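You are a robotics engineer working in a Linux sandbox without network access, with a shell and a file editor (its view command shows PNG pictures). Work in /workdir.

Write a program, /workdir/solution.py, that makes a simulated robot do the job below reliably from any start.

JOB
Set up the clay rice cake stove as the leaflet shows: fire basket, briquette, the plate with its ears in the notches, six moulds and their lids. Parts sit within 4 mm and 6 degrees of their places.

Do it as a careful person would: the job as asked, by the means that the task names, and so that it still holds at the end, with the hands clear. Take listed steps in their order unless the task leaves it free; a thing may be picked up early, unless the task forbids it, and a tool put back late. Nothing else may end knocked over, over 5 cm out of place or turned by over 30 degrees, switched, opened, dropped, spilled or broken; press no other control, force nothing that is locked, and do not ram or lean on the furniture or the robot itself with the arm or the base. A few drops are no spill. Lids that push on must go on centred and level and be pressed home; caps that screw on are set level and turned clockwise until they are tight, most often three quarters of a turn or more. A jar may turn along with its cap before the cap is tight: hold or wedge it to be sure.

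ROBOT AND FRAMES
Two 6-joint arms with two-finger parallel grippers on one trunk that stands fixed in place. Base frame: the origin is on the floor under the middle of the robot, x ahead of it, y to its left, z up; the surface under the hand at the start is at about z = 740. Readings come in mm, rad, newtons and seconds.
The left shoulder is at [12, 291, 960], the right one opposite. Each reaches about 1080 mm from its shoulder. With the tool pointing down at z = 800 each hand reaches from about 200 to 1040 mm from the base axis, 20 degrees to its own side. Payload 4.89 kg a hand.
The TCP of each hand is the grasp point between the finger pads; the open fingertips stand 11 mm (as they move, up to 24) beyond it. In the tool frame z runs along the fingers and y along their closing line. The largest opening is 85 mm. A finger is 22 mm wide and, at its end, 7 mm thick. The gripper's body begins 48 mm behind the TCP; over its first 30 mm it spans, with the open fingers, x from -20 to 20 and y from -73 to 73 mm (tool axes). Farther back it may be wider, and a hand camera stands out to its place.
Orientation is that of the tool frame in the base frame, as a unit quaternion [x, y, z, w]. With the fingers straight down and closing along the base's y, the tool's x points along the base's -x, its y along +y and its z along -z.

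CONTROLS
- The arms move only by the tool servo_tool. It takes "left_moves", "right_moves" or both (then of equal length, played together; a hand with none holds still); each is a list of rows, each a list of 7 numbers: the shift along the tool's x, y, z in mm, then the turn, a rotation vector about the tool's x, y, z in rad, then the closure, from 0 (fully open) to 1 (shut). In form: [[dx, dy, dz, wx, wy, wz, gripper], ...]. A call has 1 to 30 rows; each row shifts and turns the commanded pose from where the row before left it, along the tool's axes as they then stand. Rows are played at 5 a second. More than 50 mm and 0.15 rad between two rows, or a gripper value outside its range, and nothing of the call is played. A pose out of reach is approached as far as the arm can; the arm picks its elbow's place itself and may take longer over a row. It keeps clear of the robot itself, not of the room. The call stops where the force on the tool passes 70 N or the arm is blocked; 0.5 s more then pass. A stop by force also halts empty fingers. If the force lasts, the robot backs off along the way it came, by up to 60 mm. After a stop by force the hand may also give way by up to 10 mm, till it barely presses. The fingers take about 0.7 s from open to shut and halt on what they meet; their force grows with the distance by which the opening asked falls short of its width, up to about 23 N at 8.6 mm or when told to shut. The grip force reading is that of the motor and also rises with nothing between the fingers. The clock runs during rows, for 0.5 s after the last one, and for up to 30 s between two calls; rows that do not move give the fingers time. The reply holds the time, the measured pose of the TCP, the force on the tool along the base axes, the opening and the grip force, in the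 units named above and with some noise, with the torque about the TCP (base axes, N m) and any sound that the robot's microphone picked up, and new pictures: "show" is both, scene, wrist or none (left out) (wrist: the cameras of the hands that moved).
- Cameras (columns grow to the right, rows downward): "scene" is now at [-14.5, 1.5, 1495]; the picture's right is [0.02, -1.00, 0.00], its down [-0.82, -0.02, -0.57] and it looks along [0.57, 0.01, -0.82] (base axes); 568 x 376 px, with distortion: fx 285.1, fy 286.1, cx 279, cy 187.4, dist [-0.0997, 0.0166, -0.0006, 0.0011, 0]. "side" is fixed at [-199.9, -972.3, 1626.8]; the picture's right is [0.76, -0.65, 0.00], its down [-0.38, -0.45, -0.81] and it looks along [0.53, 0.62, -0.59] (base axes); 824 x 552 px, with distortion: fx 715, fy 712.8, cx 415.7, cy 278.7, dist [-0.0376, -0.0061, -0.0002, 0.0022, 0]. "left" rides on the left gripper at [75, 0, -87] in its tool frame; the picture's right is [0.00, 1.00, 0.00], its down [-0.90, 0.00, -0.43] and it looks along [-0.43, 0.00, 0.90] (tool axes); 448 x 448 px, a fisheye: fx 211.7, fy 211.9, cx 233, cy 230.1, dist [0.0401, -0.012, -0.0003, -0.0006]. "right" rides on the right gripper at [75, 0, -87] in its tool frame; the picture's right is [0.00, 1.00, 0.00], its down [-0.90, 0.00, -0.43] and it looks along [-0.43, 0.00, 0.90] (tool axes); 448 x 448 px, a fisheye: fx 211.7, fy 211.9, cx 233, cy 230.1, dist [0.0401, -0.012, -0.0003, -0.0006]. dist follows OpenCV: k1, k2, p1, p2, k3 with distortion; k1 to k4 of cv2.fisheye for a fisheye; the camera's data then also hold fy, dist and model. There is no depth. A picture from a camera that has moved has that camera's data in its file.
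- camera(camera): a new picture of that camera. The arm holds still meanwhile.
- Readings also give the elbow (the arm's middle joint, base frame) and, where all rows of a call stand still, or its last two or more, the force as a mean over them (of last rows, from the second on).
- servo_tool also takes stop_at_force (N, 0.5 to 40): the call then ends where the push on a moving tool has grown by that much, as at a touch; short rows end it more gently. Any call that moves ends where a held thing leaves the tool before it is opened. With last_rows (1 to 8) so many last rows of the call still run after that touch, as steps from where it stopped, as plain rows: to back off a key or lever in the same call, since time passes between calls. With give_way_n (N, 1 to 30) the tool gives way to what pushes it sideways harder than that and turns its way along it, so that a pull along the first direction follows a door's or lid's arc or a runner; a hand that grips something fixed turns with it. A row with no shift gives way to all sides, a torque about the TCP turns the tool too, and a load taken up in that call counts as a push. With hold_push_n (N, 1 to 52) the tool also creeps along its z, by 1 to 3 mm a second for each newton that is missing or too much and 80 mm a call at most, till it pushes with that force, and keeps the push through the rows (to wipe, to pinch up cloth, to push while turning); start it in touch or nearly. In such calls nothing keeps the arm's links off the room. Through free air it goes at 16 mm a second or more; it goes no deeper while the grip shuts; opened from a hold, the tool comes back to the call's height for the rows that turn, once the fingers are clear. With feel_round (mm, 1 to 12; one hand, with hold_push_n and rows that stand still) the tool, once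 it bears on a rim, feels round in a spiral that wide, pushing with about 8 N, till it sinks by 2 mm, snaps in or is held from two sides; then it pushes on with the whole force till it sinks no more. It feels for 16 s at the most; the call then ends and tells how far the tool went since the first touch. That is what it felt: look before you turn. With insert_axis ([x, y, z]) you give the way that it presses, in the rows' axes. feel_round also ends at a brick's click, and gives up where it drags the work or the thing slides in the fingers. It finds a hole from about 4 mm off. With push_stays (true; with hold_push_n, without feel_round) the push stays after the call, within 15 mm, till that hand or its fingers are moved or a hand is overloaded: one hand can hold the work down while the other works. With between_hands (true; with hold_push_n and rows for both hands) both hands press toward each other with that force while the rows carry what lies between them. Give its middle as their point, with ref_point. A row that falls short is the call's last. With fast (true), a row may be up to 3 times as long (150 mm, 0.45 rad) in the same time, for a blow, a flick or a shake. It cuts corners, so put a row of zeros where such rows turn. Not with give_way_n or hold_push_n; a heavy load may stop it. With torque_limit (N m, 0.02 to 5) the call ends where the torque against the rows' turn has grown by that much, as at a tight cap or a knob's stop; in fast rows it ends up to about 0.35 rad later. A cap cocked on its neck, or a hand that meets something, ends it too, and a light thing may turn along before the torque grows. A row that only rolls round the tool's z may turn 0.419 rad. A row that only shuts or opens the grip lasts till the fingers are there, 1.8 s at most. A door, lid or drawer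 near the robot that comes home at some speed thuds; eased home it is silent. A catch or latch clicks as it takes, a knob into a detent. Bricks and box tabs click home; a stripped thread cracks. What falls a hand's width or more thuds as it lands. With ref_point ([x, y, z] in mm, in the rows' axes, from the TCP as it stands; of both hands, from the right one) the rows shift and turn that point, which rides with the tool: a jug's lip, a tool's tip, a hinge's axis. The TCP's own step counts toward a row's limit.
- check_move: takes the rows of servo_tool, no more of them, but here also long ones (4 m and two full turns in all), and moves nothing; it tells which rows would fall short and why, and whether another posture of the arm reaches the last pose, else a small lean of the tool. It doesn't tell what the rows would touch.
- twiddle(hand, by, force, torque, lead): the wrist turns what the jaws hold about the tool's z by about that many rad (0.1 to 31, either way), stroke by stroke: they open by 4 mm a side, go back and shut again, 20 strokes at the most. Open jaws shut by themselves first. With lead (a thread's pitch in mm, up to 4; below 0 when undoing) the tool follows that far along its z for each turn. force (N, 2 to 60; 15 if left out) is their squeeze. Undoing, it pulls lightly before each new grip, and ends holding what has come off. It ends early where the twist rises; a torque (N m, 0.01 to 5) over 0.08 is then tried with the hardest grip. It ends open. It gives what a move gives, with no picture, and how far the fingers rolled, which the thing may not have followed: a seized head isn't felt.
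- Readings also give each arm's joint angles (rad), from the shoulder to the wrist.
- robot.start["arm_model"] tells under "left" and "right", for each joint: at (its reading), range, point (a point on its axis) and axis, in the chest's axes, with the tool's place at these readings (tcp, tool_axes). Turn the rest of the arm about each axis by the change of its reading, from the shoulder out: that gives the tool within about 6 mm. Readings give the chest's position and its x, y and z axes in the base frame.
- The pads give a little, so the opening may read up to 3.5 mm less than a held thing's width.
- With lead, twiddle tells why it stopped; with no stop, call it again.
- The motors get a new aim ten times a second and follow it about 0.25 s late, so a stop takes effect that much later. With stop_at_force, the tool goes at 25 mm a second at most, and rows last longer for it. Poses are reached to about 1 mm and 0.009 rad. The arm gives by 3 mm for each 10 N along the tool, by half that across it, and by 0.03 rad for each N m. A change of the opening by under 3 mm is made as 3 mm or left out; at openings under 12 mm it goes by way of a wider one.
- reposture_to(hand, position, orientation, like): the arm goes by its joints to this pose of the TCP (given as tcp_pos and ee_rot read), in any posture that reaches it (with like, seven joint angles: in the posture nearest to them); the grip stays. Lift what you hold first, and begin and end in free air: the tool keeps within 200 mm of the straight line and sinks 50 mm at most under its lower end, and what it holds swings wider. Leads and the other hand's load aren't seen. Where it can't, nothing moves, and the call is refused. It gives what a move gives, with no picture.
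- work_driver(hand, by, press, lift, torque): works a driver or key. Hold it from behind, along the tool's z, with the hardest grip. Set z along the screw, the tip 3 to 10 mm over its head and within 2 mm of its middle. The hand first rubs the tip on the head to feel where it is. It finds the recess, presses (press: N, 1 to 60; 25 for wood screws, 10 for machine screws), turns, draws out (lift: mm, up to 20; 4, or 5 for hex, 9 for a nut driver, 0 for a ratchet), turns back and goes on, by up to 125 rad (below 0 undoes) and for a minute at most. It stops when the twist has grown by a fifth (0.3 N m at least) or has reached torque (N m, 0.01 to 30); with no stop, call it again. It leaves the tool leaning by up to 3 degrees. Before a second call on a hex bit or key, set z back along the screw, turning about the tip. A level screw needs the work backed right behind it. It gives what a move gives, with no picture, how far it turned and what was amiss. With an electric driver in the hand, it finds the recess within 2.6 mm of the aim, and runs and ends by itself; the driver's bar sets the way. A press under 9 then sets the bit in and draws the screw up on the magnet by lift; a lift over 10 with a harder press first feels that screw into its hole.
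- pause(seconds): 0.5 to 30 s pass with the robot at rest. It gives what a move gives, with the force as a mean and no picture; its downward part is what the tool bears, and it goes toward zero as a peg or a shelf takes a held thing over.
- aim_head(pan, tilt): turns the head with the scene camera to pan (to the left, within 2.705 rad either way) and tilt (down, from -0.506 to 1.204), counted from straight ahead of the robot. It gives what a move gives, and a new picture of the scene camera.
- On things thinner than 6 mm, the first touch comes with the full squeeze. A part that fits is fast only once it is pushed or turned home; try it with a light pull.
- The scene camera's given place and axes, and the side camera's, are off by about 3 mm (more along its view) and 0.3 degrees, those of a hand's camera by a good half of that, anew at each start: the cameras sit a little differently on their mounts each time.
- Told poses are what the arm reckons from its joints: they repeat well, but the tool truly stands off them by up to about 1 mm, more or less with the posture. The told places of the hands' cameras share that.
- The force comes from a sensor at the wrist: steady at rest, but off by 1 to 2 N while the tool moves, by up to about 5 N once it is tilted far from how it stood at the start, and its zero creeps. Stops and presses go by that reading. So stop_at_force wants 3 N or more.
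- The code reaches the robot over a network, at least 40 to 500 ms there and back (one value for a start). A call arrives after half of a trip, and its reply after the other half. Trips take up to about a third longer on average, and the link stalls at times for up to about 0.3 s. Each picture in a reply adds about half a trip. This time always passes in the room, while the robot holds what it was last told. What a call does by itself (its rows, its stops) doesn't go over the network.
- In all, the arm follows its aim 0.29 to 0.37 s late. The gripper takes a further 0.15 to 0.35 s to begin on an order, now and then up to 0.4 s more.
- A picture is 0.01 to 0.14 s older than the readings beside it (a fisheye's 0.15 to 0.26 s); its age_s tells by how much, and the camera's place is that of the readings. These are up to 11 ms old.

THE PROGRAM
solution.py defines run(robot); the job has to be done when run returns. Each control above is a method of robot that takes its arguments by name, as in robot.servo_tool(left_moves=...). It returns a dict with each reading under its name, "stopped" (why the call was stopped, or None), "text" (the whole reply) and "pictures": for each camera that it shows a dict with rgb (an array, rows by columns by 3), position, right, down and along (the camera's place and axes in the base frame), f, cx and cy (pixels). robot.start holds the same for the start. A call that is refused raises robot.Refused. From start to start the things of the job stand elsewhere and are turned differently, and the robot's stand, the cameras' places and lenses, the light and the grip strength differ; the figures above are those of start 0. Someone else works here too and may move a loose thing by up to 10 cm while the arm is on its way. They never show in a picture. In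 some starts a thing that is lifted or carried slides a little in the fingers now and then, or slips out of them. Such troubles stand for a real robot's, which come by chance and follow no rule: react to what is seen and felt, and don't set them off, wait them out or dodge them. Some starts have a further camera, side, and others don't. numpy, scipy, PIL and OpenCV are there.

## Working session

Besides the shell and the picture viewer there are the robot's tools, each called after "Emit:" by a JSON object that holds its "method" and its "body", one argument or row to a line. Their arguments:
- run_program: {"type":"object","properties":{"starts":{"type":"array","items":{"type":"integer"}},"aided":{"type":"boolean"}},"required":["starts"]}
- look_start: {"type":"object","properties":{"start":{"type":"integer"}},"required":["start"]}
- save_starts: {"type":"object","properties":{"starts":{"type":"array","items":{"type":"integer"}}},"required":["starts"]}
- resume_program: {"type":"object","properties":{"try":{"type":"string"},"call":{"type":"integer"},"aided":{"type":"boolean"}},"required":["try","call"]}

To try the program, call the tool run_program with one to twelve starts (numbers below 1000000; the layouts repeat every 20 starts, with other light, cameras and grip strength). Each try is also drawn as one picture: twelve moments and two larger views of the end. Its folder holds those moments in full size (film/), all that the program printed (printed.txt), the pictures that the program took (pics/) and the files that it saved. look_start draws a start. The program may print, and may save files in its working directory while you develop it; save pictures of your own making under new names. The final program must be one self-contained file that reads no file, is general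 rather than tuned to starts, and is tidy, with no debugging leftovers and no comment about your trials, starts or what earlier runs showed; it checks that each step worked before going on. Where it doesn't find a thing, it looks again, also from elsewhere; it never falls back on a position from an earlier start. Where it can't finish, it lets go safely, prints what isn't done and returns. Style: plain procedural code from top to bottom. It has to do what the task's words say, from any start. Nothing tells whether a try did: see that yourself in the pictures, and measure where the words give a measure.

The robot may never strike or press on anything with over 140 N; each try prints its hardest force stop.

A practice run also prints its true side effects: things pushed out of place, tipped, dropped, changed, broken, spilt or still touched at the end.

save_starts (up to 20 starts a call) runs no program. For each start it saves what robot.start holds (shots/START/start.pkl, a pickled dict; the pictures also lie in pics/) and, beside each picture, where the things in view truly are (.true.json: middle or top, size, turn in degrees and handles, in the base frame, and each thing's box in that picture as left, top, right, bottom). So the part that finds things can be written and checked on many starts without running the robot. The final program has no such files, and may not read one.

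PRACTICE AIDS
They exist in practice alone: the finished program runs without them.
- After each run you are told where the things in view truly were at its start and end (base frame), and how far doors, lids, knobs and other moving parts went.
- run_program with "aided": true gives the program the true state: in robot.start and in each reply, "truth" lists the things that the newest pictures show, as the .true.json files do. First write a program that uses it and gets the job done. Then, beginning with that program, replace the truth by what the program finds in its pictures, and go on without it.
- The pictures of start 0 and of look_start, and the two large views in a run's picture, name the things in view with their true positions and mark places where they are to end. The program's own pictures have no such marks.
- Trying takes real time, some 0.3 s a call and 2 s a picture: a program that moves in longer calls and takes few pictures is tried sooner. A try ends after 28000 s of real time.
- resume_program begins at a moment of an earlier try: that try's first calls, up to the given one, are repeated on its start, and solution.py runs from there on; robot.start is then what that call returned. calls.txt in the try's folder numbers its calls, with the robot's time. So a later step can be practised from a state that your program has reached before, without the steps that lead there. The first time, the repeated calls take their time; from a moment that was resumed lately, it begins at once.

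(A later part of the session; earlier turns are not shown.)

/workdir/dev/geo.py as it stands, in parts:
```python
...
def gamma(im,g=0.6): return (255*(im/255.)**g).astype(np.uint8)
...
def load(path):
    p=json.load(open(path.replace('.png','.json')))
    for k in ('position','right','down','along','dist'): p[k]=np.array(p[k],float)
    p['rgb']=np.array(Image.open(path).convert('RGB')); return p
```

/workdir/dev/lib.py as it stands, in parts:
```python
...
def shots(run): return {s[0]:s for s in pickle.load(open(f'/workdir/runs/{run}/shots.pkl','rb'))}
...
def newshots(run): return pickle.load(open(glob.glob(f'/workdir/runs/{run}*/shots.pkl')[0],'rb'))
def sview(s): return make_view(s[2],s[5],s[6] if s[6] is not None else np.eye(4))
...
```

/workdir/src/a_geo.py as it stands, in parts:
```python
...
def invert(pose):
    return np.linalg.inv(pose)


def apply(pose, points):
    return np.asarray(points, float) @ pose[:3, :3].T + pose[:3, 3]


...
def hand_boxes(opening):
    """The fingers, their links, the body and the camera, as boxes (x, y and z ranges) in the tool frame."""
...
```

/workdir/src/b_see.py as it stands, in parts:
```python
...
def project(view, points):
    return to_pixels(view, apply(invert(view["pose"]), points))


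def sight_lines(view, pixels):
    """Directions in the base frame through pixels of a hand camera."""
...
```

```bash
cd /workdir && sed -n 1,90p runs/015_start38/log.txt | cut -c1-230
```

```text
   2.6    move right True 4 [ 480. -380. 1070.    0.    0.   -0.    0.] top 1076 miss [-0.4 -0.1 -0.1 -0.   0.1  0.   0. ] F [0.3, 0.2, 0.3] op 85.2 
   4.6    move left True 5 [ 627.1  407.1 1040.     0.     0.    -0.     0. ] top 1052 miss [-0.3 -0.1  0.4  0.   0.   0.   0. ] F [0.2, 0.2, -0.5] op 85.2 
   7.2    move left True 6 [ 480.   587.1 1070.     0.     0.    -0.     0. ] top 1070 miss [ 0.2  0.2 -0.1  0.   0.   0.   0. ] F [0.0, 0.3, -0.2] op 85.2 
   9.4    move right True 6 [ 627.1 -192.9 1040.     0.     0.    -0.     0. ] top 1065 miss [-0.2  0.3 -0.4  0.   0.   0.1  0. ] F [-0.4, -0.5, 0.1] op 85.2 
  13.0    move right True 11 [613.6  62.4 955.  -85.    0.   -0.    0. ] top 1032 miss [-0.2  0.1  0.  -0.2 -0.2  0.3 -0. ] F [0.2, -0.3, 0.2] op 85.2 
  18.6    move right True 22 [607.  204.3 955.   85.   -0.   -0.    0. ] top 955 miss [-0.1 -0.6 -0.3  0.1  0.   0.   0. ] F [0.0, -0.5, 0.6] op 85.2 
  22.1    move right True 11 [678.3 133.8 955.    0.    0.   -0.    0. ] top 955 miss [-0.3  0.1 -0.1  0.   0.   0.   0. ] F [0.0, 0.2, 0.7] op 85.2 
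  23.7    move right True 2 [632.1 137.1 900.    0.    0.   -0.    0. ] top 928 miss [ 0.  -0.4  0.3  0.   0.   0.   0. ] F [-0.6, -0.2, 0.6] op 85.2 
  23.7 mount right [-0.3 -0.3  0.4] [-1.3  0.1  1.5] err [ 0.8 -0.6  0.3] tilt 0/0 yaw -0.3
  27.8    move right True 13 [ 480. -380. 1070.    0.    0.   -0.    0.] top 1070 miss [-0.5 -0.3  0.5 -0.   0.1  0.   0. ] F [-0.1, 0.0, 0.2] op 85.2 
  31.1    move left True 11 [614.3 214.2 955.   85.   -0.   -0.    0. ] top 1060 miss [ 0.6 -0.1 -0.6  0.1 -0.   0.2 -0. ] F [0.2, 0.5, -0.7] op 85.2 
  36.8    move left True 22 [614.3  64.7 955.  -85.    0.   -0.    0. ] top 955 miss [ 0.6  0.4 -0.1 -0.1  0.1 -0.1 -0. ] F [0.9, 0.4, 0.0] op 85.2 
  40.2    move left True 11 [682.8 139.4 955.    0.    0.   -0.    0. ] top 955 miss [ 0.5  1.3 -0.5 -0.2 -0.2 -0.   0. ] F [0.5, -0.2, -0.8] op 85.2 
  41.9    move left True 2 [632.8 139.4 900.    0.    0.   -0.    0. ] top 928 miss [ 0.5  0.5 -0.5 -0.2 -0.2 -0.1 -0. ] F [0.5, 0.2, -0.3] op 85.2 
  41.9 mount left [ 0.1 -0.3  0.9] [-0.2  1.1  1.3] err [ 0.1 -1.1  0.7] tilt 0/0 yaw -0.3
  41.9 survey Counter({'lid': 6, 'mould': 6, 'brazier': 1, 'briquette': 1, 'plate': 1, 'basket': 1}) err [ 0.1 -1.1  0.7] tilt 0/0 yaw -0.3
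  41.9 PLAN ('basket', 0) left [405.1 422.7 740. ] tilt 0 (array([405.1, 471.4, 781.4,   0. , -11. ,  -0. ,  -0. ]), 26, np.True_) cpu 0.8
  54.9    move left True 14 [405.1 480.  825.5   0.  -11.   -0.   -0. ] top 923 miss [ 0.6  0.4 -0.  -0.  -0.   0.1  0. ] F [0.8, 0.1, -0.5] op 25.7 
  57.8    move left True 2 [404.9 471.2 781.4   0.  -11.   -0.   -0. ] top 821 miss [ 0.3 -0.1 -0.1 -0.  -0.   0.1  0. ] F [0.8, 0.9, -0.2] op 25.7 
  59.3    forget basket [405.5 422.9 740. ]
  60.7    move left True 1 [404.9 471.2 806.4   0.  -11.   -0.   -0. ] top 806 miss [ 0.3  0.4  0.1 -0.   0.2  0.1  0. ] F [0.4, -0.1, -2.4] op 3.2 
  60.7   load (array([  0.7, -37.9,  51. ]), array([ -1. , -14.1]), 'err [-1.3 -0.2  1.4] tilt 4/4', 'sup 0.61')
  60.7 take True [405.5 422.9 740. ] cpu 0.5
  64.2    move left True 8 [424.1 413.6 805.1  -0.1 -14.3  -1.    0. ] top 852 miss [ 0.3  0.2  0.2 -0.   0.  -0.1  0. ] F [1.0, -0.3, -2.1] op 3.2 
  64.2   load (array([  1.5, -37.3,  49.9]), array([ -0.8, -15.1]), 'err [-2.4  0.   2.1] tilt 1/1', 'sup 0.69')
  65.6    move left True 1 [425.1 413.4 798.4  -0.1 -15.2  -0.8   0. ] top 798 miss [ 0.   0.7 -0.8 -0.1  0.2 -0.1  0. ] F [1.4, -0.1, -2.6] op 3.2 
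  66.7    move left True 2 [425.  412.8 795.2  -0.1 -15.2  -0.8  -0. ] top 797 miss [ 0.4  0.4  0.  -0.1  0.2 -0.1  0. ] F [1.1, 0.1, -2.5] op 3.2 
  68.8    move left False 10 [424.7 413.  770.4  -0.1 -15.2  -0.8  -0. ] top 793 miss [ 0.7  0.2 10.7 -0.1  0.2 -0.1  0. ] F [1.2, 0.1, -2.3] op 3.2 stopped in row 7 (left hand): the force on the tool changed by as much as was ask
  68.8   gap 2.7
  71.7    move left True 1 [424.7 424.9 824.5  -0.1 -15.1  -0.9   0. ] top 825 miss [-0.8  0.  -0.4  0.   0.   0.   0. ] F [1.4, 0.7, -0.2] op 13.9 
  71.7 LET GO
  73.8    move left True 5 [532.  420.5 890.    0.    0.   -0.    0. ] top 890 miss [ 0.5  0.3 -0.1  0.  -0.1  0.3  0. ] F [-0.2, -0.3, -0.7] op 85.2 
  75.6    move left True 3 [434.5 364.2 890.    0.    0.   -0.    0. ] top 890 miss [ 0.   0.2  0.   0.1 -0.1  0.2 -0. ] F [0.3, 0.1, -0.2] op 85.2 
  77.9    move left True 5 [532.  307.9 890.    0.    0.   -0.    0. ] top 914 miss [-0.1  0.6  0.   0.1 -0.1  0.3 -0. ] F [-0.3, -0.1, -0.4] op 85.2 
  77.9   lying basket [429.5 364.2 738. ] [426.5 363.  741.5] q 0.75 err [ 0.7 -1.4  1.5] tilt 1/0 cpu 3.2
  77.9   lying basket [369.5 344.2 738. ] [374.1 337.5 749.9] q 0.00 err [-53.2 -26.4   9.9] tilt 4/0 cpu 3.3
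  77.9   lying basket [449.5 304.2 738. ] [457.9 308.  787.7] q 0.01 err [ 25.3 -55.1  15.1] tilt 157/0 cpu 3.3
  77.9   lying basket [384.5 409.2 738. ] [385.  412.8 779.8] q 0.01 err [-41.4  45.2   6.2] tilt 168/0 cpu 3.1
  77.9 INSPECT [424.5 364.2 742.6] views 3 missing [] farther 0
  77.9 PLAN ('basket', 0) left [426.5 363.  740. ] tilt 0 (array([426.5, 411.7, 781.4,   0. , -11. ,  -0. ,  -0. ]), 26, np.True_) cpu 0.9
  95.0    move left True 8 [426.5 420.2 825.5   0.  -11.   -0.   -0. ] top 914 miss [-0.7 -0.  -0.3 -0.1 -0.1  0.1  0. ] F [1.0, 0.0, 0.2] op 25.7 
  97.9    move left True 2 [426.3 411.1 781.7   0.  -11.   -0.   -0. ] top 821 miss [-0.6 -0.5  0.1 -0.1 -0.   0.1 -0. ] F [-0.2, 0.0, -0.5] op 25.7 
  99.6    forget basket [425.6 362.4 740. ]
 101.1    move left True 1 [426.3 411.1 806.7   0.  -11.   -0.   -0. ] top 807 miss [-0.4 -0.3 -0.2 -0.1 -0.  -0.   0. ] F [0.7, 0.5, -2.9] op 3.2 
 101.1   load (array([  0.6, -38. ,  50.1]), array([ -0.2, -13.8]), 'err [-1.7  0.   1.6] tilt 3/3', 'sup 0.62')
 101.1 take True [425.6 362.4 740. ] cpu 0.5
 104.1    move left True 6 [426.1 413.2 804.4  -0.  -14.   -0.2  -0. ] top 851 miss [-0.5  0.1 -0.2 -0.2 -0.4  0.1 -0. ] F [1.0, 0.5, -2.6] op 3.2 
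 104.1   load (array([  1.2, -37.4,  49.5]), array([  0.1, -14.9]), 'err [-1.8  0.6  2.5] tilt 1/0', 'sup 0.68')
 105.7    move left True 1 [427.  413.2 798.1   0.  -15.    0.1  -0. ] top 798 miss [-0.2  0.6 -0.1 -0.2 -0.1  0.2 -0. ] F [0.7, 0.4, -2.9] op 3.2 
 106.8    move left True 2 [427.2 412.6 794.3   0.  -15.    0.1  -0. ] top 796 miss [-0.4  0.1  0.1 -0.2 -0.1  0.2 -0. ] F [1.0, 0.8, -2.5] op 3.2 
 108.8    move left False 10 [427.4 413.1 770.    0.  -15.    0.1  -0. ] top 793 miss [-0.7 -0.4 11.2 -0.2 -0.1  0.2 -0. ] F [1.1, 0.6, -2.2] op 3.2 stopped in row 7 (left hand): the force on the tool changed by as much as was ask
 108.8   gap 3.1
 111.7    move left True 1 [427.  424.5 824.6  -0.2 -15.2   0.3  -0. ] top 825 miss [0.  0.2 0.1 0.  0.  0.  0. ] F [0.9, 0.5, 0.1] op 13.9 
 111.7 LET GO
 113.8    move left True 5 [532.5 419.9 890.    0.    0.   -0.    0. ] top 890 miss [-0.1  0.6 -0.3  0.3 -0.1  0.  -0. ] F [-0.2, 0.3, -0.3] op 85.2 
 115.6    move left True 3 [435.  363.6 890.    0.    0.   -0.    0. ] top 890 miss [ 0.3 -0.  -0.4  0.3 -0.1 -0.1 -0. ] F [0.5, 0.8, -0.3] op 85.2 
 117.9    move left True 5 [532.5 307.3 890.    0.    0.   -0.    0. ] top 914 miss [ 0.6  0.6  0.1  0.3 -0.1  0.  -0. ] F [0.2, 0.3, -0.2] op 85.2 
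 117.9   lying basket [430.  363.6 738. ] [427.3 362.  740.7] q 0.74 err [ 0.5 -1.3  0.7] tilt 1/0 cpu 3.1
 117.9   lying basket [370.  343.6 738. ] [378.4 340.1 743.8] q 0.01 err [-49.5 -22.7   3.7] tilt 3/0 cpu 3.2
 117.9   lying basket [450.  303.6 738. ] [456.4 304.2 785.5] q 0.01 err [ 24.2 -56.8  12.5] tilt 161/0 cpu 3.2
 117.9   lying basket [385.  408.6 738. ] [384.7 410.5 782.5] q 0.01 err [-41.3  45.8   8.6] tilt 173/0 cpu 3.0
 117.9 INSPECT [425.  363.6 743.2] views 3 missing [] farther 0
 117.9 PLAN ('basket', 0) left [427.3 362.  740. ] tilt 0 (array([427.3, 410.7, 781.4,   0. , -11. ,  -0. ,  -0. ]), 26, np.True_) cpu 0.8
 134.5    move left True 8 [427.3 419.3 825.5   0.  -11.   -0.   -0. ] top 914 miss [ 0.3 -0.1 -0.4  0.3 -0.1 -0.1 -0. ] F [0.8, 0.0, 0.1] op 26.4 
 137.4    move left True 2 [426.1 410.4 781.8   0.  -11.   -0.   -0. ] top 821 miss [ 0.3  0.4 -0.4  0.3 -0.1 -0.1 -0. ] F [0.7, 0.6, 0.2] op 26.4 
 138.9    forget basket [426.5 361.6 740. ]
 140.4    move left True 1 [426.1 410.4 806.8   0.  -11.   -0.   -0. ] top 807 miss [-0.2 -0.1 -0.2  0.5  0.1 -0.1 -0. ] F [1.0, 0.7, -3.4] op 2.7 
 140.4   load (array([  0.6, -38.1,  50.7]), array([ -0.3, -13.7]), 'err [-1.1 -0.6  2. ] tilt 3/3', 'sup 0.62')
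 140.4 take True [426.5 361.6 740. ] cpu 0.5
 145.4    move left True 16 [620.4 186.2 915.2 -15.4 -13.8  -0.3   0. ] top 922 miss [ 1.   1.4  0.4  0.3 -0.2 -0.4 -0. ] F [0.4, 0.5, -2.4] op 2.7 
 145.4   load (array([  0.2, -37.9,  53.3]), array([  0.2, -14.3]), 'err [-1.4  0.4  3.1] tilt 1/1', 'sup 0.62')
 145.4   stove True sup 0.88 err [-0.2 -1.2  0.7] tilt 0/0 yaw -0.3
 149.3    move left True 2 [619.4 185.6 842.3 -15.3 -14.5   0.2   0. ] top 913 miss [ 1.4  0.4  0.4  0.4 -0.1 -0.1 -0. ] F [0.3, 0.3, -1.9] op 2.7 
 151.6    move left False 10 [619.  186.6 818.4 -15.3 -14.5   0.2   0. ] top 841 miss [ 1.1  0.3 10.2  0.4 -0.1 -0.1 -0. ] F [0.9, 0.7, -2.8] op 2.7 stopped in row 8 (left hand): the force on the tool changed by as much as was ask
 151.6   gap 1.8
 154.5    move left True 1 [623.1 197.8 872.1 -14.9 -14.6   0.1  -0. ] top 872 miss [-0.1  0.4 -0.1  0.   0.   0.   0. ] F [0.7, 0.4, 0.0] op 13.9 
 154.5   seat ('basket', 0) (array([ 0.1, -1. ]), 'err [-1.1 -0.7  0.7] tilt 0/0') [0.74, 0.75] target err [-1.2 -0.2  0.7] tilt 0/0
 154.5 PLAN ('briquette', 0) left [413.6 166.8 740. ] tilt 0 (array([413.6, 166.8, 782.3,   0. ,   0. ,  -0. ,   0. ]), 80, np.True_) cpu 0.5
 158.8    move left True 9 [413.6 166.8 827.3   0.    0.   -0.    0. ] top 932 miss [-0.1  0.5 -0.1  0.1 -0.1 -0.1 -0. ] F [-0.3, 0.3, -0.5] op 80.1 
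 161.7    move left True 2 [413.6 165.2 782.3   0.    0.   -0.    0. ] top 822 miss [ 0.3  0.6  0.3  0.1 -0.1 -0.1 -0. ] F [0.5, 0.5, -0.3] op 80.1 
 163.7    forget briquette [413.5 165.7 740. ]
 165.2    move left True 1 [413.6 165.2 807.3   0.    0.   -0.    0. ] top 807 miss [ 0.1  0.8 -0.4  0.1 -0.1  0.  -0. ] F [-0.4, 0.5, -1.1] op 58.0 
 165.2   load (array([-0.8, -1.5, 43.1]), array([1.4, 0.6]), 'err [-0.  -1.3 -0.2] tilt 2/0', 'sup 0.85')
 165.2 take True [413.5 165.7 740. ] cpu 0.4
 169.8    move left True 11 [588.2 142.1 928.1 -27.4   0.5 -18.7  -0. ] top 928 miss [ 0.2  0.5  0.3 -0.   0.2  0.2  0. ] F [1.2, -0.1, -1.2] op 58.0 
 172.8    move left True 1 [588.2 142.1 968.1 -27.4   0.5 -18.7  -0. ] top 968 miss [-0.2  0.6 -0.2  0.1 -0.1  0.   0. ] F [0.5, -0.1, -0.8] op 76.0 
 174.8 NOTE drop ('briquette', 0) f 0.97 lean -20 [588.2 142.1 928.1]
 174.8   load False
 177.7    move left True 4 [708.1 191.3 940.    0.    0.   -0.    0. ] top 961 miss [ 0.  -0.1 -0.1 -0.2 -0.   0.1 -0. ] F [-0.5, 0.3, -0.4] op 85.2 
 179.5    move left True 3 [610.6 135.  940.    0.    0.   -0.    0. ] top 940 miss [ 0.1  0.5  0.  -0.2 -0.   0.1 -0. ] F [0.1, 0.5, -1.0] op 85.2 
```

```bash
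cd /workdir && for d in runs/01[0-5]_*; do echo "$d $(awk '/PLAN \(.basket/{p=1} /PLAN \(.briq/{p=0} p' $d/log.txt | grep -E 'LET GO|NOTE|load \(|gap|seat \(' | sed -E 's/^ *[0-9.]+ +//; s/array//g; s/target.*//' | cut -c1-60 | tr '\n' '|' | cut -c1-420)"; done
```

```text
runs/010_start0 load (([  0.7, -37.3,  51.4]), ([ -0.3, -13.3]), 'err [-1.6 |load (([ -0.1, -37. ,  52.2]), ([  1. , -13.9]), 'err [-1.  |gap 0.1|seat ('basket', 0) (([-0.2,  0.2]), 'err [-2.   1.2 -0. ] ti|
runs/010_start13 load (([  0.2, -37.9,  52.7]), ([  1. , -13.9]), 'err [-0.5 |load (([  0.5, -37.8,  52.9]), ([  1.7, -14.3]), 'err [-0.4 |gap 0.1|seat ('basket', 0) (([ 0.1, -0.7]), 'err [-1.3 -0.4  0.1] ti|
runs/010_start17 load (([  0.8, -38.2,  50.8]), ([  0.5, -13.5]), 'err [-1.4 |load (([  2. , -37.6,  49.5]), ([  0.2, -14.3]), 'err [-2.1 |gap 2.6|LET GO|load (([  1.6, -38.2,  50.5]), ([ -0.3, -13.5]), 'err [-1.1 |load (([  2.2, -37.1,  49.2]), ([ -0.4, -14.2]), 'err [-2.1 |gap 3.0|LET GO|load (([  1.5, -38.2,  50.4]), ([  0.1, -13.3]), 'err [-1.3 |load (([  0.3, -38.1,  51.5]), ([  1.1, -14. ]), 'err [-0.5 |gap 1.0|seat ('basket', 
runs/010_start6 load (([ -0.3, -38.6,  52.5]), ([  0.1, -13.4]), 'err [ 0.4 |load (([ -0.5, -38.2,  51.8]), ([  0.5, -14.1]), 'err [ 0.  |gap -0.0|seat ('basket', 0) (([-0.3, -0.6]), 'err [-0.2 -1.3 -0.4] ti|
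runs/011_start0 
runs/012_start21 load (([  0.7, -38.3,  51. ]), ([  0.4, -13.1]), 'err [-1.2 |load (([  0. , -37.8,  51. ]), ([  1.1, -13.7]), 'err [-1.1 |gap 0.3|seat ('basket', 0) (([-0.1,  0.6]), 'err [-0.8 -0.8  0.3] ti|
runs/012_start22 load (([  0. , -37.8,  52. ]), ([  0.2, -13.8]), 'err [-0.9 |load (([ -1. , -37.6,  52.5]), ([  0.7, -14.2]), 'err [ 0.2 |gap -0.2|seat ('basket', 0) (([0.4, 0.5]), 'err [-0.2  1.   0.1] tilt|
runs/012_start23 load (([  1.9, -38.2,  51. ]), ([  0.3, -13.3]), 'err [-1.3 |load (([  1.8, -37.7,  50.8]), ([  0.9, -14.1]), 'err [-2.1 |gap 0.7|seat ('basket', 0) (([-0.4, -0.8]), 'err [-2.3 -1.4  0.5] ti|
runs/012_start24 load (([ -0.5, -37.8,  53.5]), ([  0.5, -13.4]), 'err [-1.1 |load (([ -0.3, -37.2,  52.4]), ([  0.6, -14.4]), 'err [-0.7 |gap -0.5|seat ('basket', 0) (([-0.6, -0.3]), 'err [-1.7  0.2  0.3] ti|
runs/012_start25 load (([  0.9, -38.1,  51.7]), ([ -0.1, -13.7]), 'err [-1.4 |load (([  0.4, -38. ,  52.4]), ([  0.1, -13.9]), 'err [-0.4 |gap -0.1|seat ('basket', 0) (([-0.4, -0.2]), 'err [-0.8 -0.7  0.1] ti|
runs/012_start27 load (([  0.5, -37.9,  52.7]), ([ -0. , -13.6]), 'err [-1.3 |load (([ -0.2, -37.5,  52.3]), ([  0.3, -14. ]), 'err [0.  0|gap 0.3|seat ('basket', 0) (([-0.1,  0.1]), 'err [-1.   0.5  0. ] ti|
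runs/012_start28 load (([  0.6, -37.9,  52.1]), ([  0.6, -13.5]), 'err [-0.9 |load (([ -0.4, -37.8,  52.4]), ([  1.2, -13.6]), 'err [ 0.  |gap -0.1|seat ('basket', 0) (([-1.3,  1. ]), 'err [0.4 0.2 0.1] tilt |
runs/012_start29 load (([ -1.6, -38. ,  53.2]), ([  1.3, -13.6]), 'err [ 0.  |load (([ -1.6, -37.4,  52.8]), ([  1.1, -13.9]), 'err [ 0.5 |gap -0.1|seat ('basket', 0) (([-0.5,  0.9]), 'err [ 0.3  0.3 -0.5] ti|
runs/013_start30 load (([  0.3, -38.3,  51.6]), ([  0.4, -13.5]), 'err [-0.1 |NOTE drop ('basket', 0) f 0.80 lean 25 [409.2  30.2 934.4]|seat ('basket', 0) False [0.23, 0.24] |load (([  0. , -38.9,  54. ]), ([  0.4, -13.1]), 'err [-0.3 |load (([  0.3, -38.6,  52.4]), ([  0.6, -13.6]), 'err [-1.1 |gap 0.3|seat ('basket', 0) (([-0.3,  0.1]), 'err [-0.6 -0.8 -0.1] ti|
runs/013_start31 load (([  1.7, -37.8,  52.2]), ([  0.5, -13.6]), 'err [-1.  |NOTE drop ('basket', 0) f 0.92 lean 45 [434.1 120.3 944.7]|seat ('basket', 0) False [0.31, 0.3] |load (([ -0.6, -37.6,  54.9]), ([  0.3, -14.1]), 'err [-0.9 |load (([  0.7, -37.4,  54.9]), ([ -1.1, -14.3]), 'err [-0.5 |gap -1.3|seat ('basket', 0) (([-0.3,  1.4]), 'err [-1.2 -0.1 -0.5] ti|
runs/013_start32 load (([  1.4, -38.5,  50.9]), ([ -0.2, -13.2]), 'err [-1.6 |NOTE drop ('basket', 0) f 0.36 lean 0 [405.1 200.2 922.1]|load (([  1.5, -38.6,  51.3]), ([  0.5, -13.2]), 'err [-1.1 |load (([  0.9, -38.4,  51.8]), ([  0.9, -13.5]), 'err [-1.  |gap -0.6|seat ('basket', 0) (([ 0.4, -0.2]), 'err [-1.2  0.3  0.4] ti|
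runs/013_start34 load (([  1.2, -37.9,  52.3]), ([  0.9, -14.2]), 'err [-0.6 |NOTE drop ('basket', 0) f 0.25 lean 25 [355.6 268.6 904.7]|load (([  0.5, -38. ,  53.5]), ([  0.7, -13.6]), 'err [-0.6 |load (([ -0.6, -37.6,  55. ]), ([  2.9, -14.1]), 'err [-0.2 |gap -0.5|seat ('basket', 0) (([-0.1,  0.5]), 'err [-0.3  0.1 -0.3] ti|
runs/013_start35 load (([  1.2, -38.9,  52.6]), ([ -0.8, -12.3]), 'err [-1.6 |load (([ -0.2, -37.9,  53.7]), ([  0.4, -13.4]), 'err [-0.9 |gap -2.8|seat ('basket', 0) (([-0.3,  2.6]), 'err [-1.1  0.3  0.4] ti|
runs/013_start36 load (([  0.5, -38.1,  51.4]), ([  0.9, -13.3]), 'err [-0.  |NOTE drop ('basket', 0) f 0.22 lean -45 [361.  298.6 893. ]|load (([  0.4, -37.9,  51.3]), ([  0.9, -13.8]), 'err [ 0.  |load (([ -0.6, -37.6,  51.3]), ([  0.8, -13.5]), 'err [-0.1 |gap -0.5|seat ('basket', 0) (([0.3, 0.6]), 'err [0.2 0.4 0.7] tilt 0/|
runs/014_start37 load (([  0.2, -38. ,  50.7]), ([  0.4, -13.5]), 'err [-0.4 |NOTE drop ('basket', 0) f 0.61 lean 20 [467.4 168.9 932.1]|
runs/014_start38 load (([  0.4, -37.9,  50.3]), ([ -0.4, -13.8]), 'err [-1.  |load (([  0.5, -37.3,  49.5]), ([ -0.1, -14.5]), 'err [-1.2 |gap 2.6|LET GO|load (([  0.5, -38.4,  50.5]), ([ -0.3, -13.1]), 'err [-0.6 |load (([ -0.1, -37.8,  50. ]), ([  0.3, -13.8]), 'err [-0.8 |gap 1.2|seat ('basket', 0) (([-0.6, -0.7]), 'err [-0.2 -0.2  0.7] ti|
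runs/014_start39 load (([ -0.4, -38.3,  52.3]), ([  0.4, -13.1]), 'err [-0.8 |load (([ -0.1, -37.8,  51.7]), ([  0.5, -13.7]), 'err [-0.6 |gap -0.6|seat ('basket', 0) (([-0.3,  0.6]), 'err [-0.4  0.   0.2] ti|
runs/014_start40 load (([  0.5, -38. ,  51.4]), ([  0.5, -13.3]), 'err [-0.6 |load (([  0.2, -37.9,  51.1]), ([  0.9, -13.5]), 'err [-0.8 |gap 0.8|seat ('basket', 0) (([-0.3,  0.1]), 'err [-0.4  0.1  0.2] ti|
runs/014_start42 load (([  1.1, -38.4,  50.7]), ([ -0.5, -13.4]), 'err [-1.  |NOTE drop ('basket', 0) f 0.89 lean 0 [584.8  53.1 920.6]|seat ('basket', 0) False [0.28, 0.35] |seat ('basket', 0) False [0.39, 0.51] |load (([ -2.9, -37. ,  60.2]), ([  5.6, -14.8]), 'err [ 1.2 |load (([ -3.3, -37. ,  60. ]), ([  4. , -15.5]), 'err [-0.6 |gap 0.8|seat ('basket', 0) (([-0. , -0.3]), 'err [-1.2 -1.3 -0.3] ti|
runs/014_start43 load (([  1.4, -38.1,  52.4]), ([  0.7, -13.4]), 'err [-0.6 |load (([  0.5, -37.4,  52.2]), ([  1. , -13.9]), 'err [-0.1 |gap 0.0|seat ('basket', 0) (([-0.7, -0.1]), 'err [-0.2  0.8 -0.1] ti|
runs/015_start38 load (([  0.7, -37.9,  51. ]), ([ -1. , -14.1]), 'err [-1.3 |load (([  1.5, -37.3,  49.9]), ([ -0.8, -15.1]), 'err [-2.4 |gap 2.7|LET GO|load (([  0.6, -38. ,  50.1]), ([ -0.2, -13.8]), 'err [-1.7 |load (([  1.2, -37.4,  49.5]), ([  0.1, -14.9]), 'err [-1.8 |gap 3.1|LET GO|load (([  0.6, -38.1,  50.7]), ([ -0.3, -13.7]), 'err [-1.1 |load (([  0.2, -37.9,  53.3]), ([  0.2, -14.3]), 'err [-1.4 |gap 1.8|seat ('basket', 
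runs/015_start40 load (([  0.4, -38.2,  51. ]), ([  0.2, -13.2]), 'err [-0.2 |load (([ -0.4, -37.8,  50.8]), ([  1. , -13.6]), 'err [ 0.1 |gap 0.1|seat ('basket', 0) (([-1.,  1.]), 'err [-0.8 -0.2  0.2] tilt|
runs/015_start42 load (([  1. , -38.4,  49.9]), ([ -0.2, -13.5]), 'err [-1.9 |NOTE drop ('basket', 0) f 0.89 lean 0 [423.6 438.8 847.2]|load (([  0.6, -38.2,  50.5]), ([ -0.2, -13.6]), 'err [-1.5 |load (([  0.3, -38.4,  51.5]), ([  0.4, -13.7]), 'err [-0.9 |gap 0.6|seat ('basket', 0) (([ 0.1, -1. ]), 'err [-0.3 -0.4 -0.3] ti|
runs/015_start44 load (([  0.8, -38.2,  51.9]), ([  1. , -13.1]), 'err [-1.8 |load (([  0.6, -37.9,  52.3]), ([  0.7, -13.1]), 'err [-1.1 |gap -0.4|seat ('basket', 0) (([-0.1,  0.5]), 'err [-1.1 -0.5 -0. ] ti|
runs/015_start45 load (([  0.4, -38. ,  51.8]), ([ -0. , -13.8]), 'err [-1.1 |load (([  0.2, -38.1,  52.1]), ([ -0. , -13.8]), 'err [-0.4 |gap 0.9|seat ('basket', 0) (([ 0.7, -1. ]), 'err [-0.5 -0.4 -0.6] ti|
runs/015_start46 load (([  0.4, -38.7,  51.1]), ([  0.4, -13.3]), 'err [-0.1 |load (([ -0.8, -38.4,  52.4]), ([  0.6, -13.5]), 'err [ 0.7 |gap -0.4|seat ('basket', 0) (([-0.7,  0.8]), 'err [ 0.4 -0.9 -0.1] ti|
runs/015_start47 load (([ -0.9, -37.9,  52.8]), ([  0.4, -13.6]), 'err [ 1.  |load (([ -0.4, -37.6,  54. ]), ([ -1.2, -13.4]), 'err [ 1.  |gap -0.8|seat ('basket', 0) (([-0.9,  1.6]), 'err [ 0.3  0.2 -0.2] ti|
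runs/015_start48 load (([  0.7, -38.2,  50.5]), ([ -0.6, -13.7]), 'err [-1.3 |load (([  1. , -37.6,  53.2]), ([ -1.2, -14.5]), 'err [-0.3 |gap 1.1|seat ('basket', 0) (([-0.6, -1.3]), 'err [-0.7 -0.8  0.5] ti|
```

```bash
cd /workdir && cat > dev/t39.py <<'E'
import sys,re,glob,numpy as np,pickle
np.set_printoptions(precision=1,suppress=True,linewidth=200)
N={'fire basket':'basket','charcoal briquette':'briquette','mould plate':'plate','clay mould':'mould','clay lid':'lid','clay brazier':'brazier'}
for d in sorted(sum([glob.glob('/workdir/runs/'+a+'*') for a in sys.argv[1:]],[])):
    try: S=pickle.load(open(d+'/shots.pkl','rb'))
    except Exception: continue
    last={}
    for s in S:
        for t in s[3] or []:
            k=N.get(t['name'])
            if k in('brazier','basket','briquette','plate'): last[k]=np.array(t['centre'])
    if len(last)<4: continue
    b=last['brazier'][:2]
    L=open(d+'/log.txt').read().splitlines()
    m=[l for l in L if "seat ('briquette'" in l and 'False' not in l]
    print(d[-11:],'basket',last['basket'][:2]-b,'briq',last['briquette'][:2]-b,'briq-basket %.1f'%np.hypot(*(last['briquette']-last['basket'])[:2]),'plate',last['plate'][:2]-b, re.sub('array','',m[-1][31:130]) if m else '')
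E
python3 dev/t39.py 010 012 013 014 015
```

```text
/010_start0 basket [1. 0.] briq [1. 0.] briq-basket 0.0 plate [-1.  0.] (([-0.4,  0. ]), 'err [-2.3  1.1 -0. ] tilt 0/0') [0.88, 0.89] target err [-1.8  1.1 -0. ] til
010_start13 basket [ 1. -1.] briq [0. 0.] briq-basket 1.4 plate [-1.  0.] (([-1.1,  0. ]), 'err [-1.9 -1.   0.1] tilt 0/0') [0.8, 0.84] target err [-0.8 -1.   0.1] tilt
010_start17 basket [0. 0.] briq [-1. -1.] briq-basket 1.4 plate [1. 0.] (([-1.9, -1.6]), 'err [-1.  -1.3 -0.1] tilt 0/0') [0.92, 0.91] target err [ 0.9  0.3 -0.1] til
/010_start6 basket [0. 0.] briq [0. 0.] briq-basket 0.0 plate [0. 0.] (([-1., -1.]), 'err [-0.9 -1.9 -0.4] tilt 0/0') [0.8, 0.81] target err [ 0.1 -1.  -0.4] tilt 0
012_start21 basket [0. 1.] briq [-1.  0.] briq-basket 1.4 plate [0. 0.] (([-1.4, -0.5]), 'err [-0.5 -0.5  0.3] tilt 0/0') [0.87, 0.89] target err [ 0.2 -0.3  0.3] til
012_start22 basket [1. 0.] briq [0. 0.] briq-basket 1.0 plate [1. 1.] (([-1.3,  0. ]), 'err [0.  0.7 0.1] tilt 0/0') [0.76, 0.79] target err [0.7 0.7 0.1] tilt 0/0
012_start23 basket [0. 0.] briq [-155.   33.] briq-basket 158.5 plate [ 19. 303.] 
012_start24 basket [0. 0.] briq [0. 0.] briq-basket 0.0 plate [ 0. -1.] (([-0.6,  0.5]), 'err [-1.7  0.4  0.3] tilt 0/0') [0.87, 0.89] target err [-1.4  0.1  0.3] til
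012_start25 basket [0. 0.] briq [0. 0.] briq-basket 0.0 plate [0. 0.] (([-1.3, -0.1]), 'err [-1.2 -0.7  0.1] tilt 0/0') [0.83, 0.83] target err [-0.5 -0.7  0.1] til
012_start27 basket [1. 0.] briq [0. 0.] briq-basket 1.0 plate [0. 0.] (([-0.8,  0.7]), 'err [-0.3  0.9  0. ] tilt 0/0') [0.87, 0.87] target err [0.1 0.6 0. ] tilt 0
012_start28 basket [-1.  1.] briq [0. 0.] briq-basket 1.4 plate [-1.  1.] (([-0.1,  1.3]), 'err [-0.4  1.5  0.1] tilt 0/0') [0.85, 0.85] target err [-0.3  0.9  0.1] til
012_start29 basket [0. 1.] briq [0. 1.] briq-basket 0.0 plate [0. 0.] (([-1.4,  2. ]), 'err [ 0.1  0.4 -0.5] tilt 0/0') [0.86, 0.88] target err [ 0.8 -0.5 -0.5] til
013_start30 basket [0. 0.] briq [-1. -1.] briq-basket 1.4 plate [ 0. 35.] (([-1.7, -2.1]), 'err [ 0.1 -0.9 -0.1] tilt 0/0') [0.85, 0.9] target err [ 0.9  0.1 -0.1] tilt
013_start31 basket [0. 2.] briq [-268.   35.] briq-basket 270.0 plate [ 32. 331.] 
013_start32 basket [1. 0.] briq [0. 0.] briq-basket 1.0 plate [  3. 185.] (([-0.7, -0.1]), 'err [-0.5  0.1  0.4] tilt 0/0') [0.81, 0.83] target err [-0.1  0.2  0.4] til
013_start34 basket [0. 0.] briq [0. 0.] briq-basket 0.0 plate [0. 0.] (([-0.4, -0.5]), 'err [-0.7  0.2 -0.3] tilt 0/0') [0.77, 0.81] target err [-0.4  0.4 -0.3] til
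013_start35 basket [0. 2.] briq [-1.  0.] briq-basket 2.2 plate [0. 0.] (([-0.8,  1.5]), 'err [0.1 1.5 0.4] tilt 0/180') [0.82, 0.86] target err [0.5 0.7 0.4] tilt 0/
013_start36 basket [0. 1.] briq [ 0. -1.] briq-basket 2.0 plate [ 21. 218.] (([-0.7, -0.8]), 'err [-0.3  1.3  0.7] tilt 0/0') [0.84, 0.88] target err [0.1 1.7 0.7] tilt 0
014_start37 basket [-215.  177.] briq [-206.  -76.] briq-basket 253.2 plate [ 36. 318.] 
014_start38 basket [ 0. -1.] briq [0. 0.] briq-basket 1.0 plate [0. 1.] (([-0.7, -0.6]), 'err [-0.3 -1.   0.7] tilt 0/0') [0.82, 0.85] target err [ 0.1 -0.7  0.7] til
014_start39 basket [ 0. -3.] briq [0. 0.] briq-basket 3.0 plate [-1. -1.] (([-0.8,  0.3]), 'err [-0.6 -0.   0.2] tilt 0/180') [0.86, 0.86] target err [-0.2 -0.2  0.2] t
014_start40 basket [0. 0.] briq [0. 0.] briq-basket 0.0 plate [-1. -1.] (([-0.1,  0.1]), 'err [-1.3  0.2  0.2] tilt 0/0') [0.87, 0.9] target err [-1.3  0.1  0.2] tilt
014_start42 basket [-1.  3.] briq [ 3. 13.] briq-basket 10.8 plate [ 80. 350.] 
014_start43 basket [0. 0.] briq [-2.  0.] briq-basket 2.0 plate [0. 1.] (([-2.8,  0.6]), 'err [ 0.9  1.1 -0.1] tilt 0/0') [0.88, 0.89] target err [ 2.3  0.7 -0.1] til
015_start38 basket [3. 1.] briq [0. 0.] briq-basket 3.2 plate [0. 0.] (([-1.1,  0.7]), 'err [-0.5 -0.4  0.7] tilt 0/0') [0.93, 0.94] target err [ 0.  -0.8  0.7] til
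015_start40 basket [0. 1.] briq [0. 0.] briq-basket 1.0 plate [0. 0.] (([-0.8,  0.3]), 'err [-0.7  0.6  0.2] tilt 0/0') [0.88, 0.9] target err [-0.3  0.5  0.2] tilt
015_start42 basket [ 1. -2.] briq [ 3. -1.] briq-basket 2.2 plate [0. 1.] (([ 2.5, -0.4]), 'err [-2.1 -0.4 -0.3] tilt 0/180') [0.79, 0.8] target err [-3.3 -0.2 -0.3] ti
015_start44 basket [0. 1.] briq [-1.  0.] briq-basket 1.4 plate [ 0. -1.] (([-1.5, -0.1]), 'err [-0.9  0.1 -0. ] tilt 0/0') [0.77, 0.8] target err [-0.1  0.2 -0. ] tilt
015_start45 basket [ 1. -1.] briq [0. 1.] briq-basket 2.2 plate [0. 0.] (([-0.8,  1.4]), 'err [-0.1 -1.  -0.6] tilt 0/0') [0.87, 0.89] target err [ 0.3 -1.6 -0.6] til
015_start46 basket [0. 1.] briq [0. 0.] briq-basket 1.0 plate [0. 0.] (([-1.2,  0.7]), 'err [ 0.5  0.2 -0.1] tilt 0/0') [0.84, 0.85] target err [ 1.  -0.1 -0.1] til
015_start47 basket [0. 1.] briq [-1.  1.] briq-basket 1.0 plate [ 0. -1.] (([-1.7,  2.2]), 'err [ 1.1  0.4 -0.2] tilt 0/180') [0.81, 0.84] target err [ 1.9 -0.7 -0.2] t
015_start48 basket [ 0. -1.] briq [ 0. -1.] briq-basket 0.0 plate [0. 1.] (([-1.2, -1.2]), 'err [-0.6 -0.5  0.5] tilt 0/0') [0.8, 0.87] target err [-0.1  0.1  0.5] tilt
```

```bash
cd /workdir && cat dev/lib.py | head -60
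```

```text
import sys, pickle, json, glob, time
sys.path.insert(0,'/workdir/dev')
from PIL import Image
for _f in sorted(glob.glob('/workdir/src/[a-z]_*.py')): exec(compile(open(_f).read(),_f,'exec'))
from geo import mosaic, gamma, load
NAMES={'fire basket':'basket','charcoal briquette':'briquette','mould plate':'plate','clay mould':'mould','clay lid':'lid','clay brazier':'brazier'}
def tpose(t):
    k=NAMES[t['name']]
    return shift(t['centre'][0],t['centre'][1],t['foot_top_z'][0] if t['tilt']==0 else t['centre'][2]-SHAPES[k]['height']/2)@turn(z=t['yaw'])
def shots(run): return {s[0]:s for s in pickle.load(open(f'/workdir/runs/{run}/shots.pkl','rb'))}
def draw(view,kind,pose,scale=3,half=None,g=0.7,out=None):
    e=outline(kind,(invert(pose)@view['pose'])[:3,3]); px=project(view,apply(pose,e[0]))
    c=project(view,apply(pose,[0,0,SHAPES[kind]['height']/2]))
    half=half or int(np.abs(px-c).max()+10); out=out or 2*half*scale; scale=out/(2*half)
    M=np.array([[-scale,0,out/2+scale*c[0]],[0,-scale,out/2+scale*c[1]]])
    im=cv2.warpAffine(gamma(view['rgb'],g),M,(out,out),flags=cv2.INTER_CUBIC)
    ok=sample(view['clear'],px[None])[0]>0.99
    for p,o in zip(px,ok):
        q=M@[p[0],p[1],1]; cv2.circle(im,(int(round(q[0])),int(round(q[1]))),1,(0,255,0) if o else (0,0,255),-1)
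    return im
def classes(view):
    pal=np.array([[230,220,60],[255,60,0],[120,60,140],[0,0,0],[255,255,255]])
    im=np.dstack(view['colours'])@pal
    return (im*(0.5+0.5*view['clear'][...,None])+(1-view['clear'][...,None])*np.array([0,100,60])).astype(np.uint8)[::-1,::-1]
def all_views(step=1):
    """(tag, view, truth parts) from the old aided runs, new-format runs and the start pictures"""
    M=pickle.load(open('/workdir/dev/mounts.pkl','rb'))
    def tp(T): return [{'kind':NAMES[t['name']],'pose':tpose(t),'tilt':t['tilt']} for t in T if t['name'] in NAMES]
    for run in ['005_start0','006_start1','006_start9','006_start10']:
        for name,(n,pic,T,p,R,o) in list(shots(run).items())[::step]:
            if p is None or not any(k in name for k in ('hover','after','survey','brazier','done')): continue
            hand='right' if ('mould' in name or 'lid' in name or 'right' in name) else 'left'
            yield run+name,make_view(pic,o,nudge(M[run,hand])),tp(T)
    for s in pickle.load(open('/workdir/runs/009_start0/shots.pkl','rb'))[:12]:
        yield '009_%.0f'%s[0],make_view(s[2],s[5],s[6] if s[6] is not None else np.eye(4)),tp(s[3])
    for k in range(20):
        st=pickle.load(open(f'/workdir/shots/{k}/start.pkl','rb'))
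        T=[]
        for f in glob.glob(f'/workdir/shots/{k}/pics/*.true.json'): T+=[t for t in json.load(open(f))['things'] if not any(t['centre']==u['centre'] for u in T)]
        for h in ('left','right'): yield f'start{k}{h}',make_view(st['pictures'][h],85.2),tp(T)
def newshots(run): return pickle.load(open(glob.glob(f'/workdir/runs/{run}*/shots.pkl')[0],'rb'))
def sview(s): return make_view(s[2],s[5],s[6] if s[6] is not None else np.eye(4))
def sparts(s): return [dict(p,views=[]) for p in s[7]]
def struth(s,kind,near):
    T=[t for t in s[3] if NAMES.get(t['name'])==kind]
    return min(T,key=lambda t:np.linalg.norm(np.array(t['centre'])-near))
```

```bash
cd /workdir && cat > dev/t40.py <<'E'
from lib import *
S=newshots('015_start38')
ims=[]
for s in [x for x in S if abs(x[0]-145.4)<.2 or abs(x[0]-154.5)<.2]:
    v=sview(s); im=cv2.resize(gamma(v['rgb'],0.5),None,fx=2,fy=2,interpolation=cv2.INTER_CUBIC)
    for b in hand_boxes(s[5])[:-1]:
        if b[5]<-60: continue
        x,ys,zs=b[1],b[2:4],b[4:6]
        for xx,col in((x,(0,255,0)),):
            c=np.array([[xx,ys[0],zs[0]],[xx,ys[1],zs[0]],[xx,ys[1],zs[1]],[xx,ys[0],zs[1]],[xx,ys[0],zs[0]]])
            p=np.vstack([np.linspace(a,d,10) for a,d in zip(c,c[1:])])
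            px=project(v,apply(s[4],p))*2+.5
            cv2.polylines(im,[px.round().astype(np.int32)],False,col,1)
    ims.append(im[448:])
Image.fromarray(np.vstack(ims)).save('/workdir/dev/o.png')
E
cd dev && python3 t40.py
```

```text
(no output)
```

View /workdir/dev/o.png

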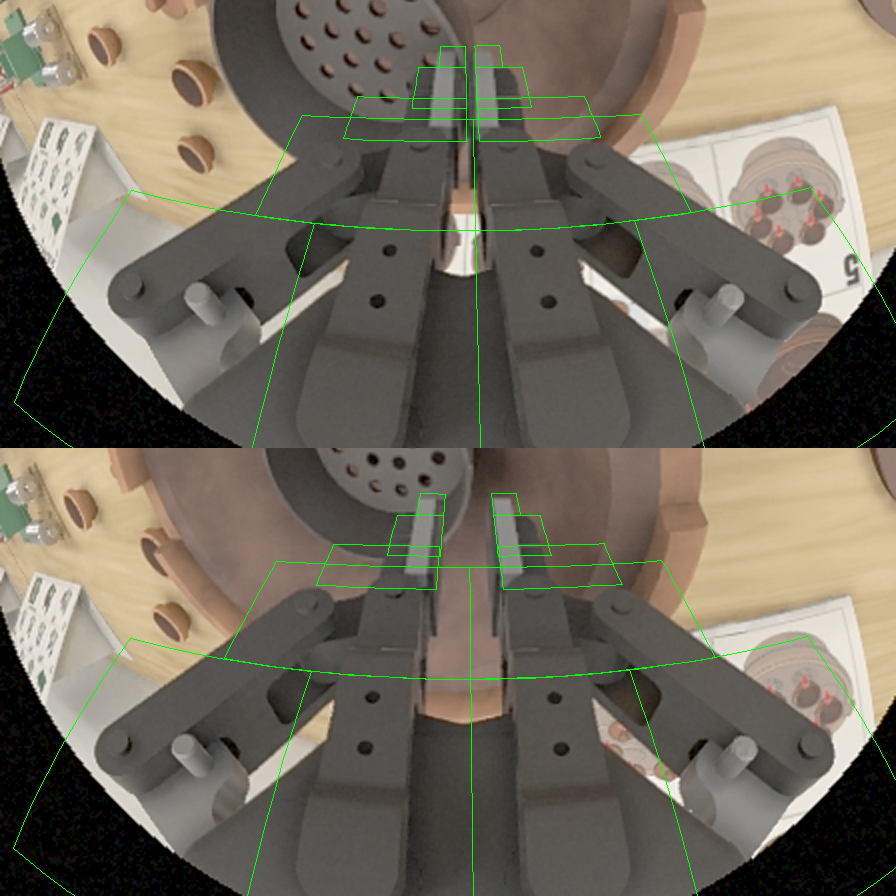

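```bash
cd /workdir && cat > dev/t41.py <<'E'
from lib import *
S=newshots('015_start38')
for t,pts in ((145.4,[(108,285),(115,268),(200,215),(320,145),(345,143),(822,290),(812,268),(590,145)]),(154.5,[(96,750-448),(103,728-448),(200,660-448),(300,592-448),(833,750-448)])):
    s=[x for x in S if abs(x[0]-t)<.2][0]; v=sview(s)
    px=(np.array(pts,float)+[0,448])/2
    d=sight_lines(v,px)@s[4][:3,:3]; e=apply(invert(s[4]),v['pose'][:3,3])
    for x in (0,5,9):
        print(t,s[5],x,np.round(e+d*((x-e[0])/d[:,:1]),0)[:,1:].tolist())
E
cd dev && python3 t41.py
```

```text
145.4 2.7 0 [[-75.0, -61.0], [-76.0, -56.0], [-61.0, -37.0], [-39.0, -9.0], [-32.0, -8.0], [71.0, -62.0], [72.0, -56.0], [31.0, -9.0]]
145.4 2.7 5 [[-70.0, -63.0], [-71.0, -58.0], [-57.0, -40.0], [-36.0, -15.0], [-30.0, -13.0], [67.0, -64.0], [67.0, -58.0], [28.0, -14.0]]
145.4 2.7 9 [[-66.0, -64.0], [-67.0, -60.0], [-54.0, -43.0], [-34.0, -19.0], [-28.0, -18.0], [63.0, -65.0], [63.0, -60.0], [27.0, -19.0]]
154.5 13.9 0 [[-76.0, -66.0], [-77.0, -60.0], [-61.0, -36.0], [-44.0, -10.0], [74.0, -66.0]]
154.5 13.9 5 [[-71.0, -67.0], [-72.0, -62.0], [-57.0, -39.0], [-41.0, -15.0], [69.0, -67.0]]
154.5 13.9 9 [[-67.0, -68.0], [-68.0, -63.0], [-54.0, -42.0], [-39.0, -19.0], [65.0, -68.0]]
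```

```bash
cd /workdir && grep -n -B8 -A3 "take False" runs/015_start48/log.txt | cut -c1-220 | head -90; cat dev/sub.py
```

```text
175- 396.8   lying mould [421.1  16.7 860. ] [418.4  15.8 854.2] q 0.63 err [0.5 0.1 0.2] tilt 1/0 cpu 8.9
176- 396.8   lying mould [431.1  51.7 836. ] [438.6  53.7 850.3] q 0.09 err [ 14.1  25.5 -12.9] tilt 68/0 cpu 9.0
177- 396.8   lying mould [456.1 -13.3 836. ] [448.1 -10.6 844.7] q 0.11 err [ 37.  -27.5 -11. ] tilt 28/0 cpu 8.4
178- 396.8   lying mould [461.1  26.7 852. ] [461.6  41.1 851.1] q 0.07 err [47.2 20.1 -4.2] tilt 24/0 cpu 9.7
179- 396.8 INSPECT [416.1  16.7 927. ] views 5 missing [] farther 0
180- 396.8 PLAN ('mould', 4) right [418.4  15.8 854.2] tilt 1 (array([418.6,  16.5, 890.8,   0.9,  -1. ,   0.3,  -0. ]), 76, np.True_) cpu 1.4
181- 430.6    move right True 7 [418.8  17.3 935.8   0.9  -1.    0.3  -0. ] top 949 miss [ 0.2 -0.2 -0.  -0.1  0.3  0.1 -0. ] F [-0.3, 0.4, 0.4] op 76.5 
182- 430.6    forget mould [418.4  15.8 854.2]
183: 430.6 take False [418.4  15.8 854.2] cpu 0.4
184- 433.9    move right True 5 [525.9  72.1 940.    0.    0.   -0.    0. ] top 958 miss [ 0.4 -0.3  0.1  0.3 -0.2 -0.2 -0. ] F [0.4, -0.3, 0.5] op 85.2 
185- 436.8    move right True 5 [428.4  15.8 940.    0.    0.   -0.    0. ] top 958 miss [ 0.2 -0.5  0.1  0.3 -0.2 -0.3 -0. ] F [-0.2, 1.0, 0.2] op 85.2 
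186- 440.1    move right True 7 [525.9 -40.5 940.    0.    0.   -0.    0. ] top 958 miss [ 0.8 -0.8 -0.2  0.3 -0.2 -0.2 -0. ] F [0.3, 0.9, 1.4] op 85.2 
--
193- 448.1   lying mould [423.4  15.8 860. ] [418.4  15.8 854. ] q 0.61 err [ 0.5  0.  -0. ] tilt 1/0 cpu 8.6
194- 448.1   lying mould [428.4  50.8 836. ] [424.7  51.8 847.3] q 0.09 err [  4.2  23.5 -13.4] tilt 57/0 cpu 8.9
195- 448.1   lying mould [453.4 -14.2 836. ] [446.3 -13.8 846.1] q 0.10 err [ 35.6 -29.9  -9.8] tilt 29/0 cpu 8.6
196- 448.1   lying mould [458.4  35.8 860. ] [464.5  41.9 854.8] q 0.11 err [46.9 24.7  0.7] tilt 5/0 cpu 10.6
197- 448.1 INSPECT [418.4  15.8 854.2] views 5 missing [] farther 0
198- 448.1 PLAN ('mould', 4) right [418.4  15.8 854. ] tilt 1 (array([418.6,  16.3, 890.7, -30. ,  -0.9,  -0.1,   0. ]), 76, np.True_) cpu 1.7
199- 482.1    move right True 8 [418.9  17.  935.6 -30.   -0.9  -0.1   0. ] top 947 miss [ 0.4 -1.  -0.3  0.2  0.1 -0.   0. ] F [-0.8, 0.4, 1.0] op 76.5 
200- 482.1    forget mould [418.4  15.8 854. ]
201: 482.1 take False [418.4  15.8 854. ] cpu 0.4
202- 485.5    move right True 6 [525.9  72.  940.    0.    0.   -0.    0. ] top 958 miss [ 0.4 -0.9 -0.2  0.1  0.2 -0.   0. ] F [0.0, 0.3, 0.6] op 85.2 
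203- 488.4    move right True 5 [428.4  15.8 940.    0.    0.   -0.    0. ] top 958 miss [ 0.1 -1.1  0.2  0.1  0.2 -0.   0. ] F [0.5, 0.3, -0.5] op 85.2 
204- 491.8    move right True 7 [525.9 -40.5 940.    0.    0.   -0.    0. ] top 958 miss [ 0.7 -0.9 -0.1  0.1  0.2 -0.   0. ] F [-1.0, 1.2, 1.1] op 85.2 
A,B,C,D,W=['/workdir/src/'+f for f in ('a_geo.py','b_see.py','c_move.py','d_find.py','e_work.py')]
def sub(f,a,b):
    s=open(f).read(); assert s.count(a)==1,(f,a,s.count(a)); open(f,'w').write(s.replace(a,b))
def subdef(f,name,new):
    """replace the top-level def `name` by new text"""
    import re
    s=open(f).read(); i=s.index('\ndef '+name+'(')+1
    m=re.search(r'\n\n\n',s[i:]); j=i+m.start() if m else len(s.rstrip('\n'))
    open(f,'w').write(s[:i]+new.strip('\n')+s[j:])
```

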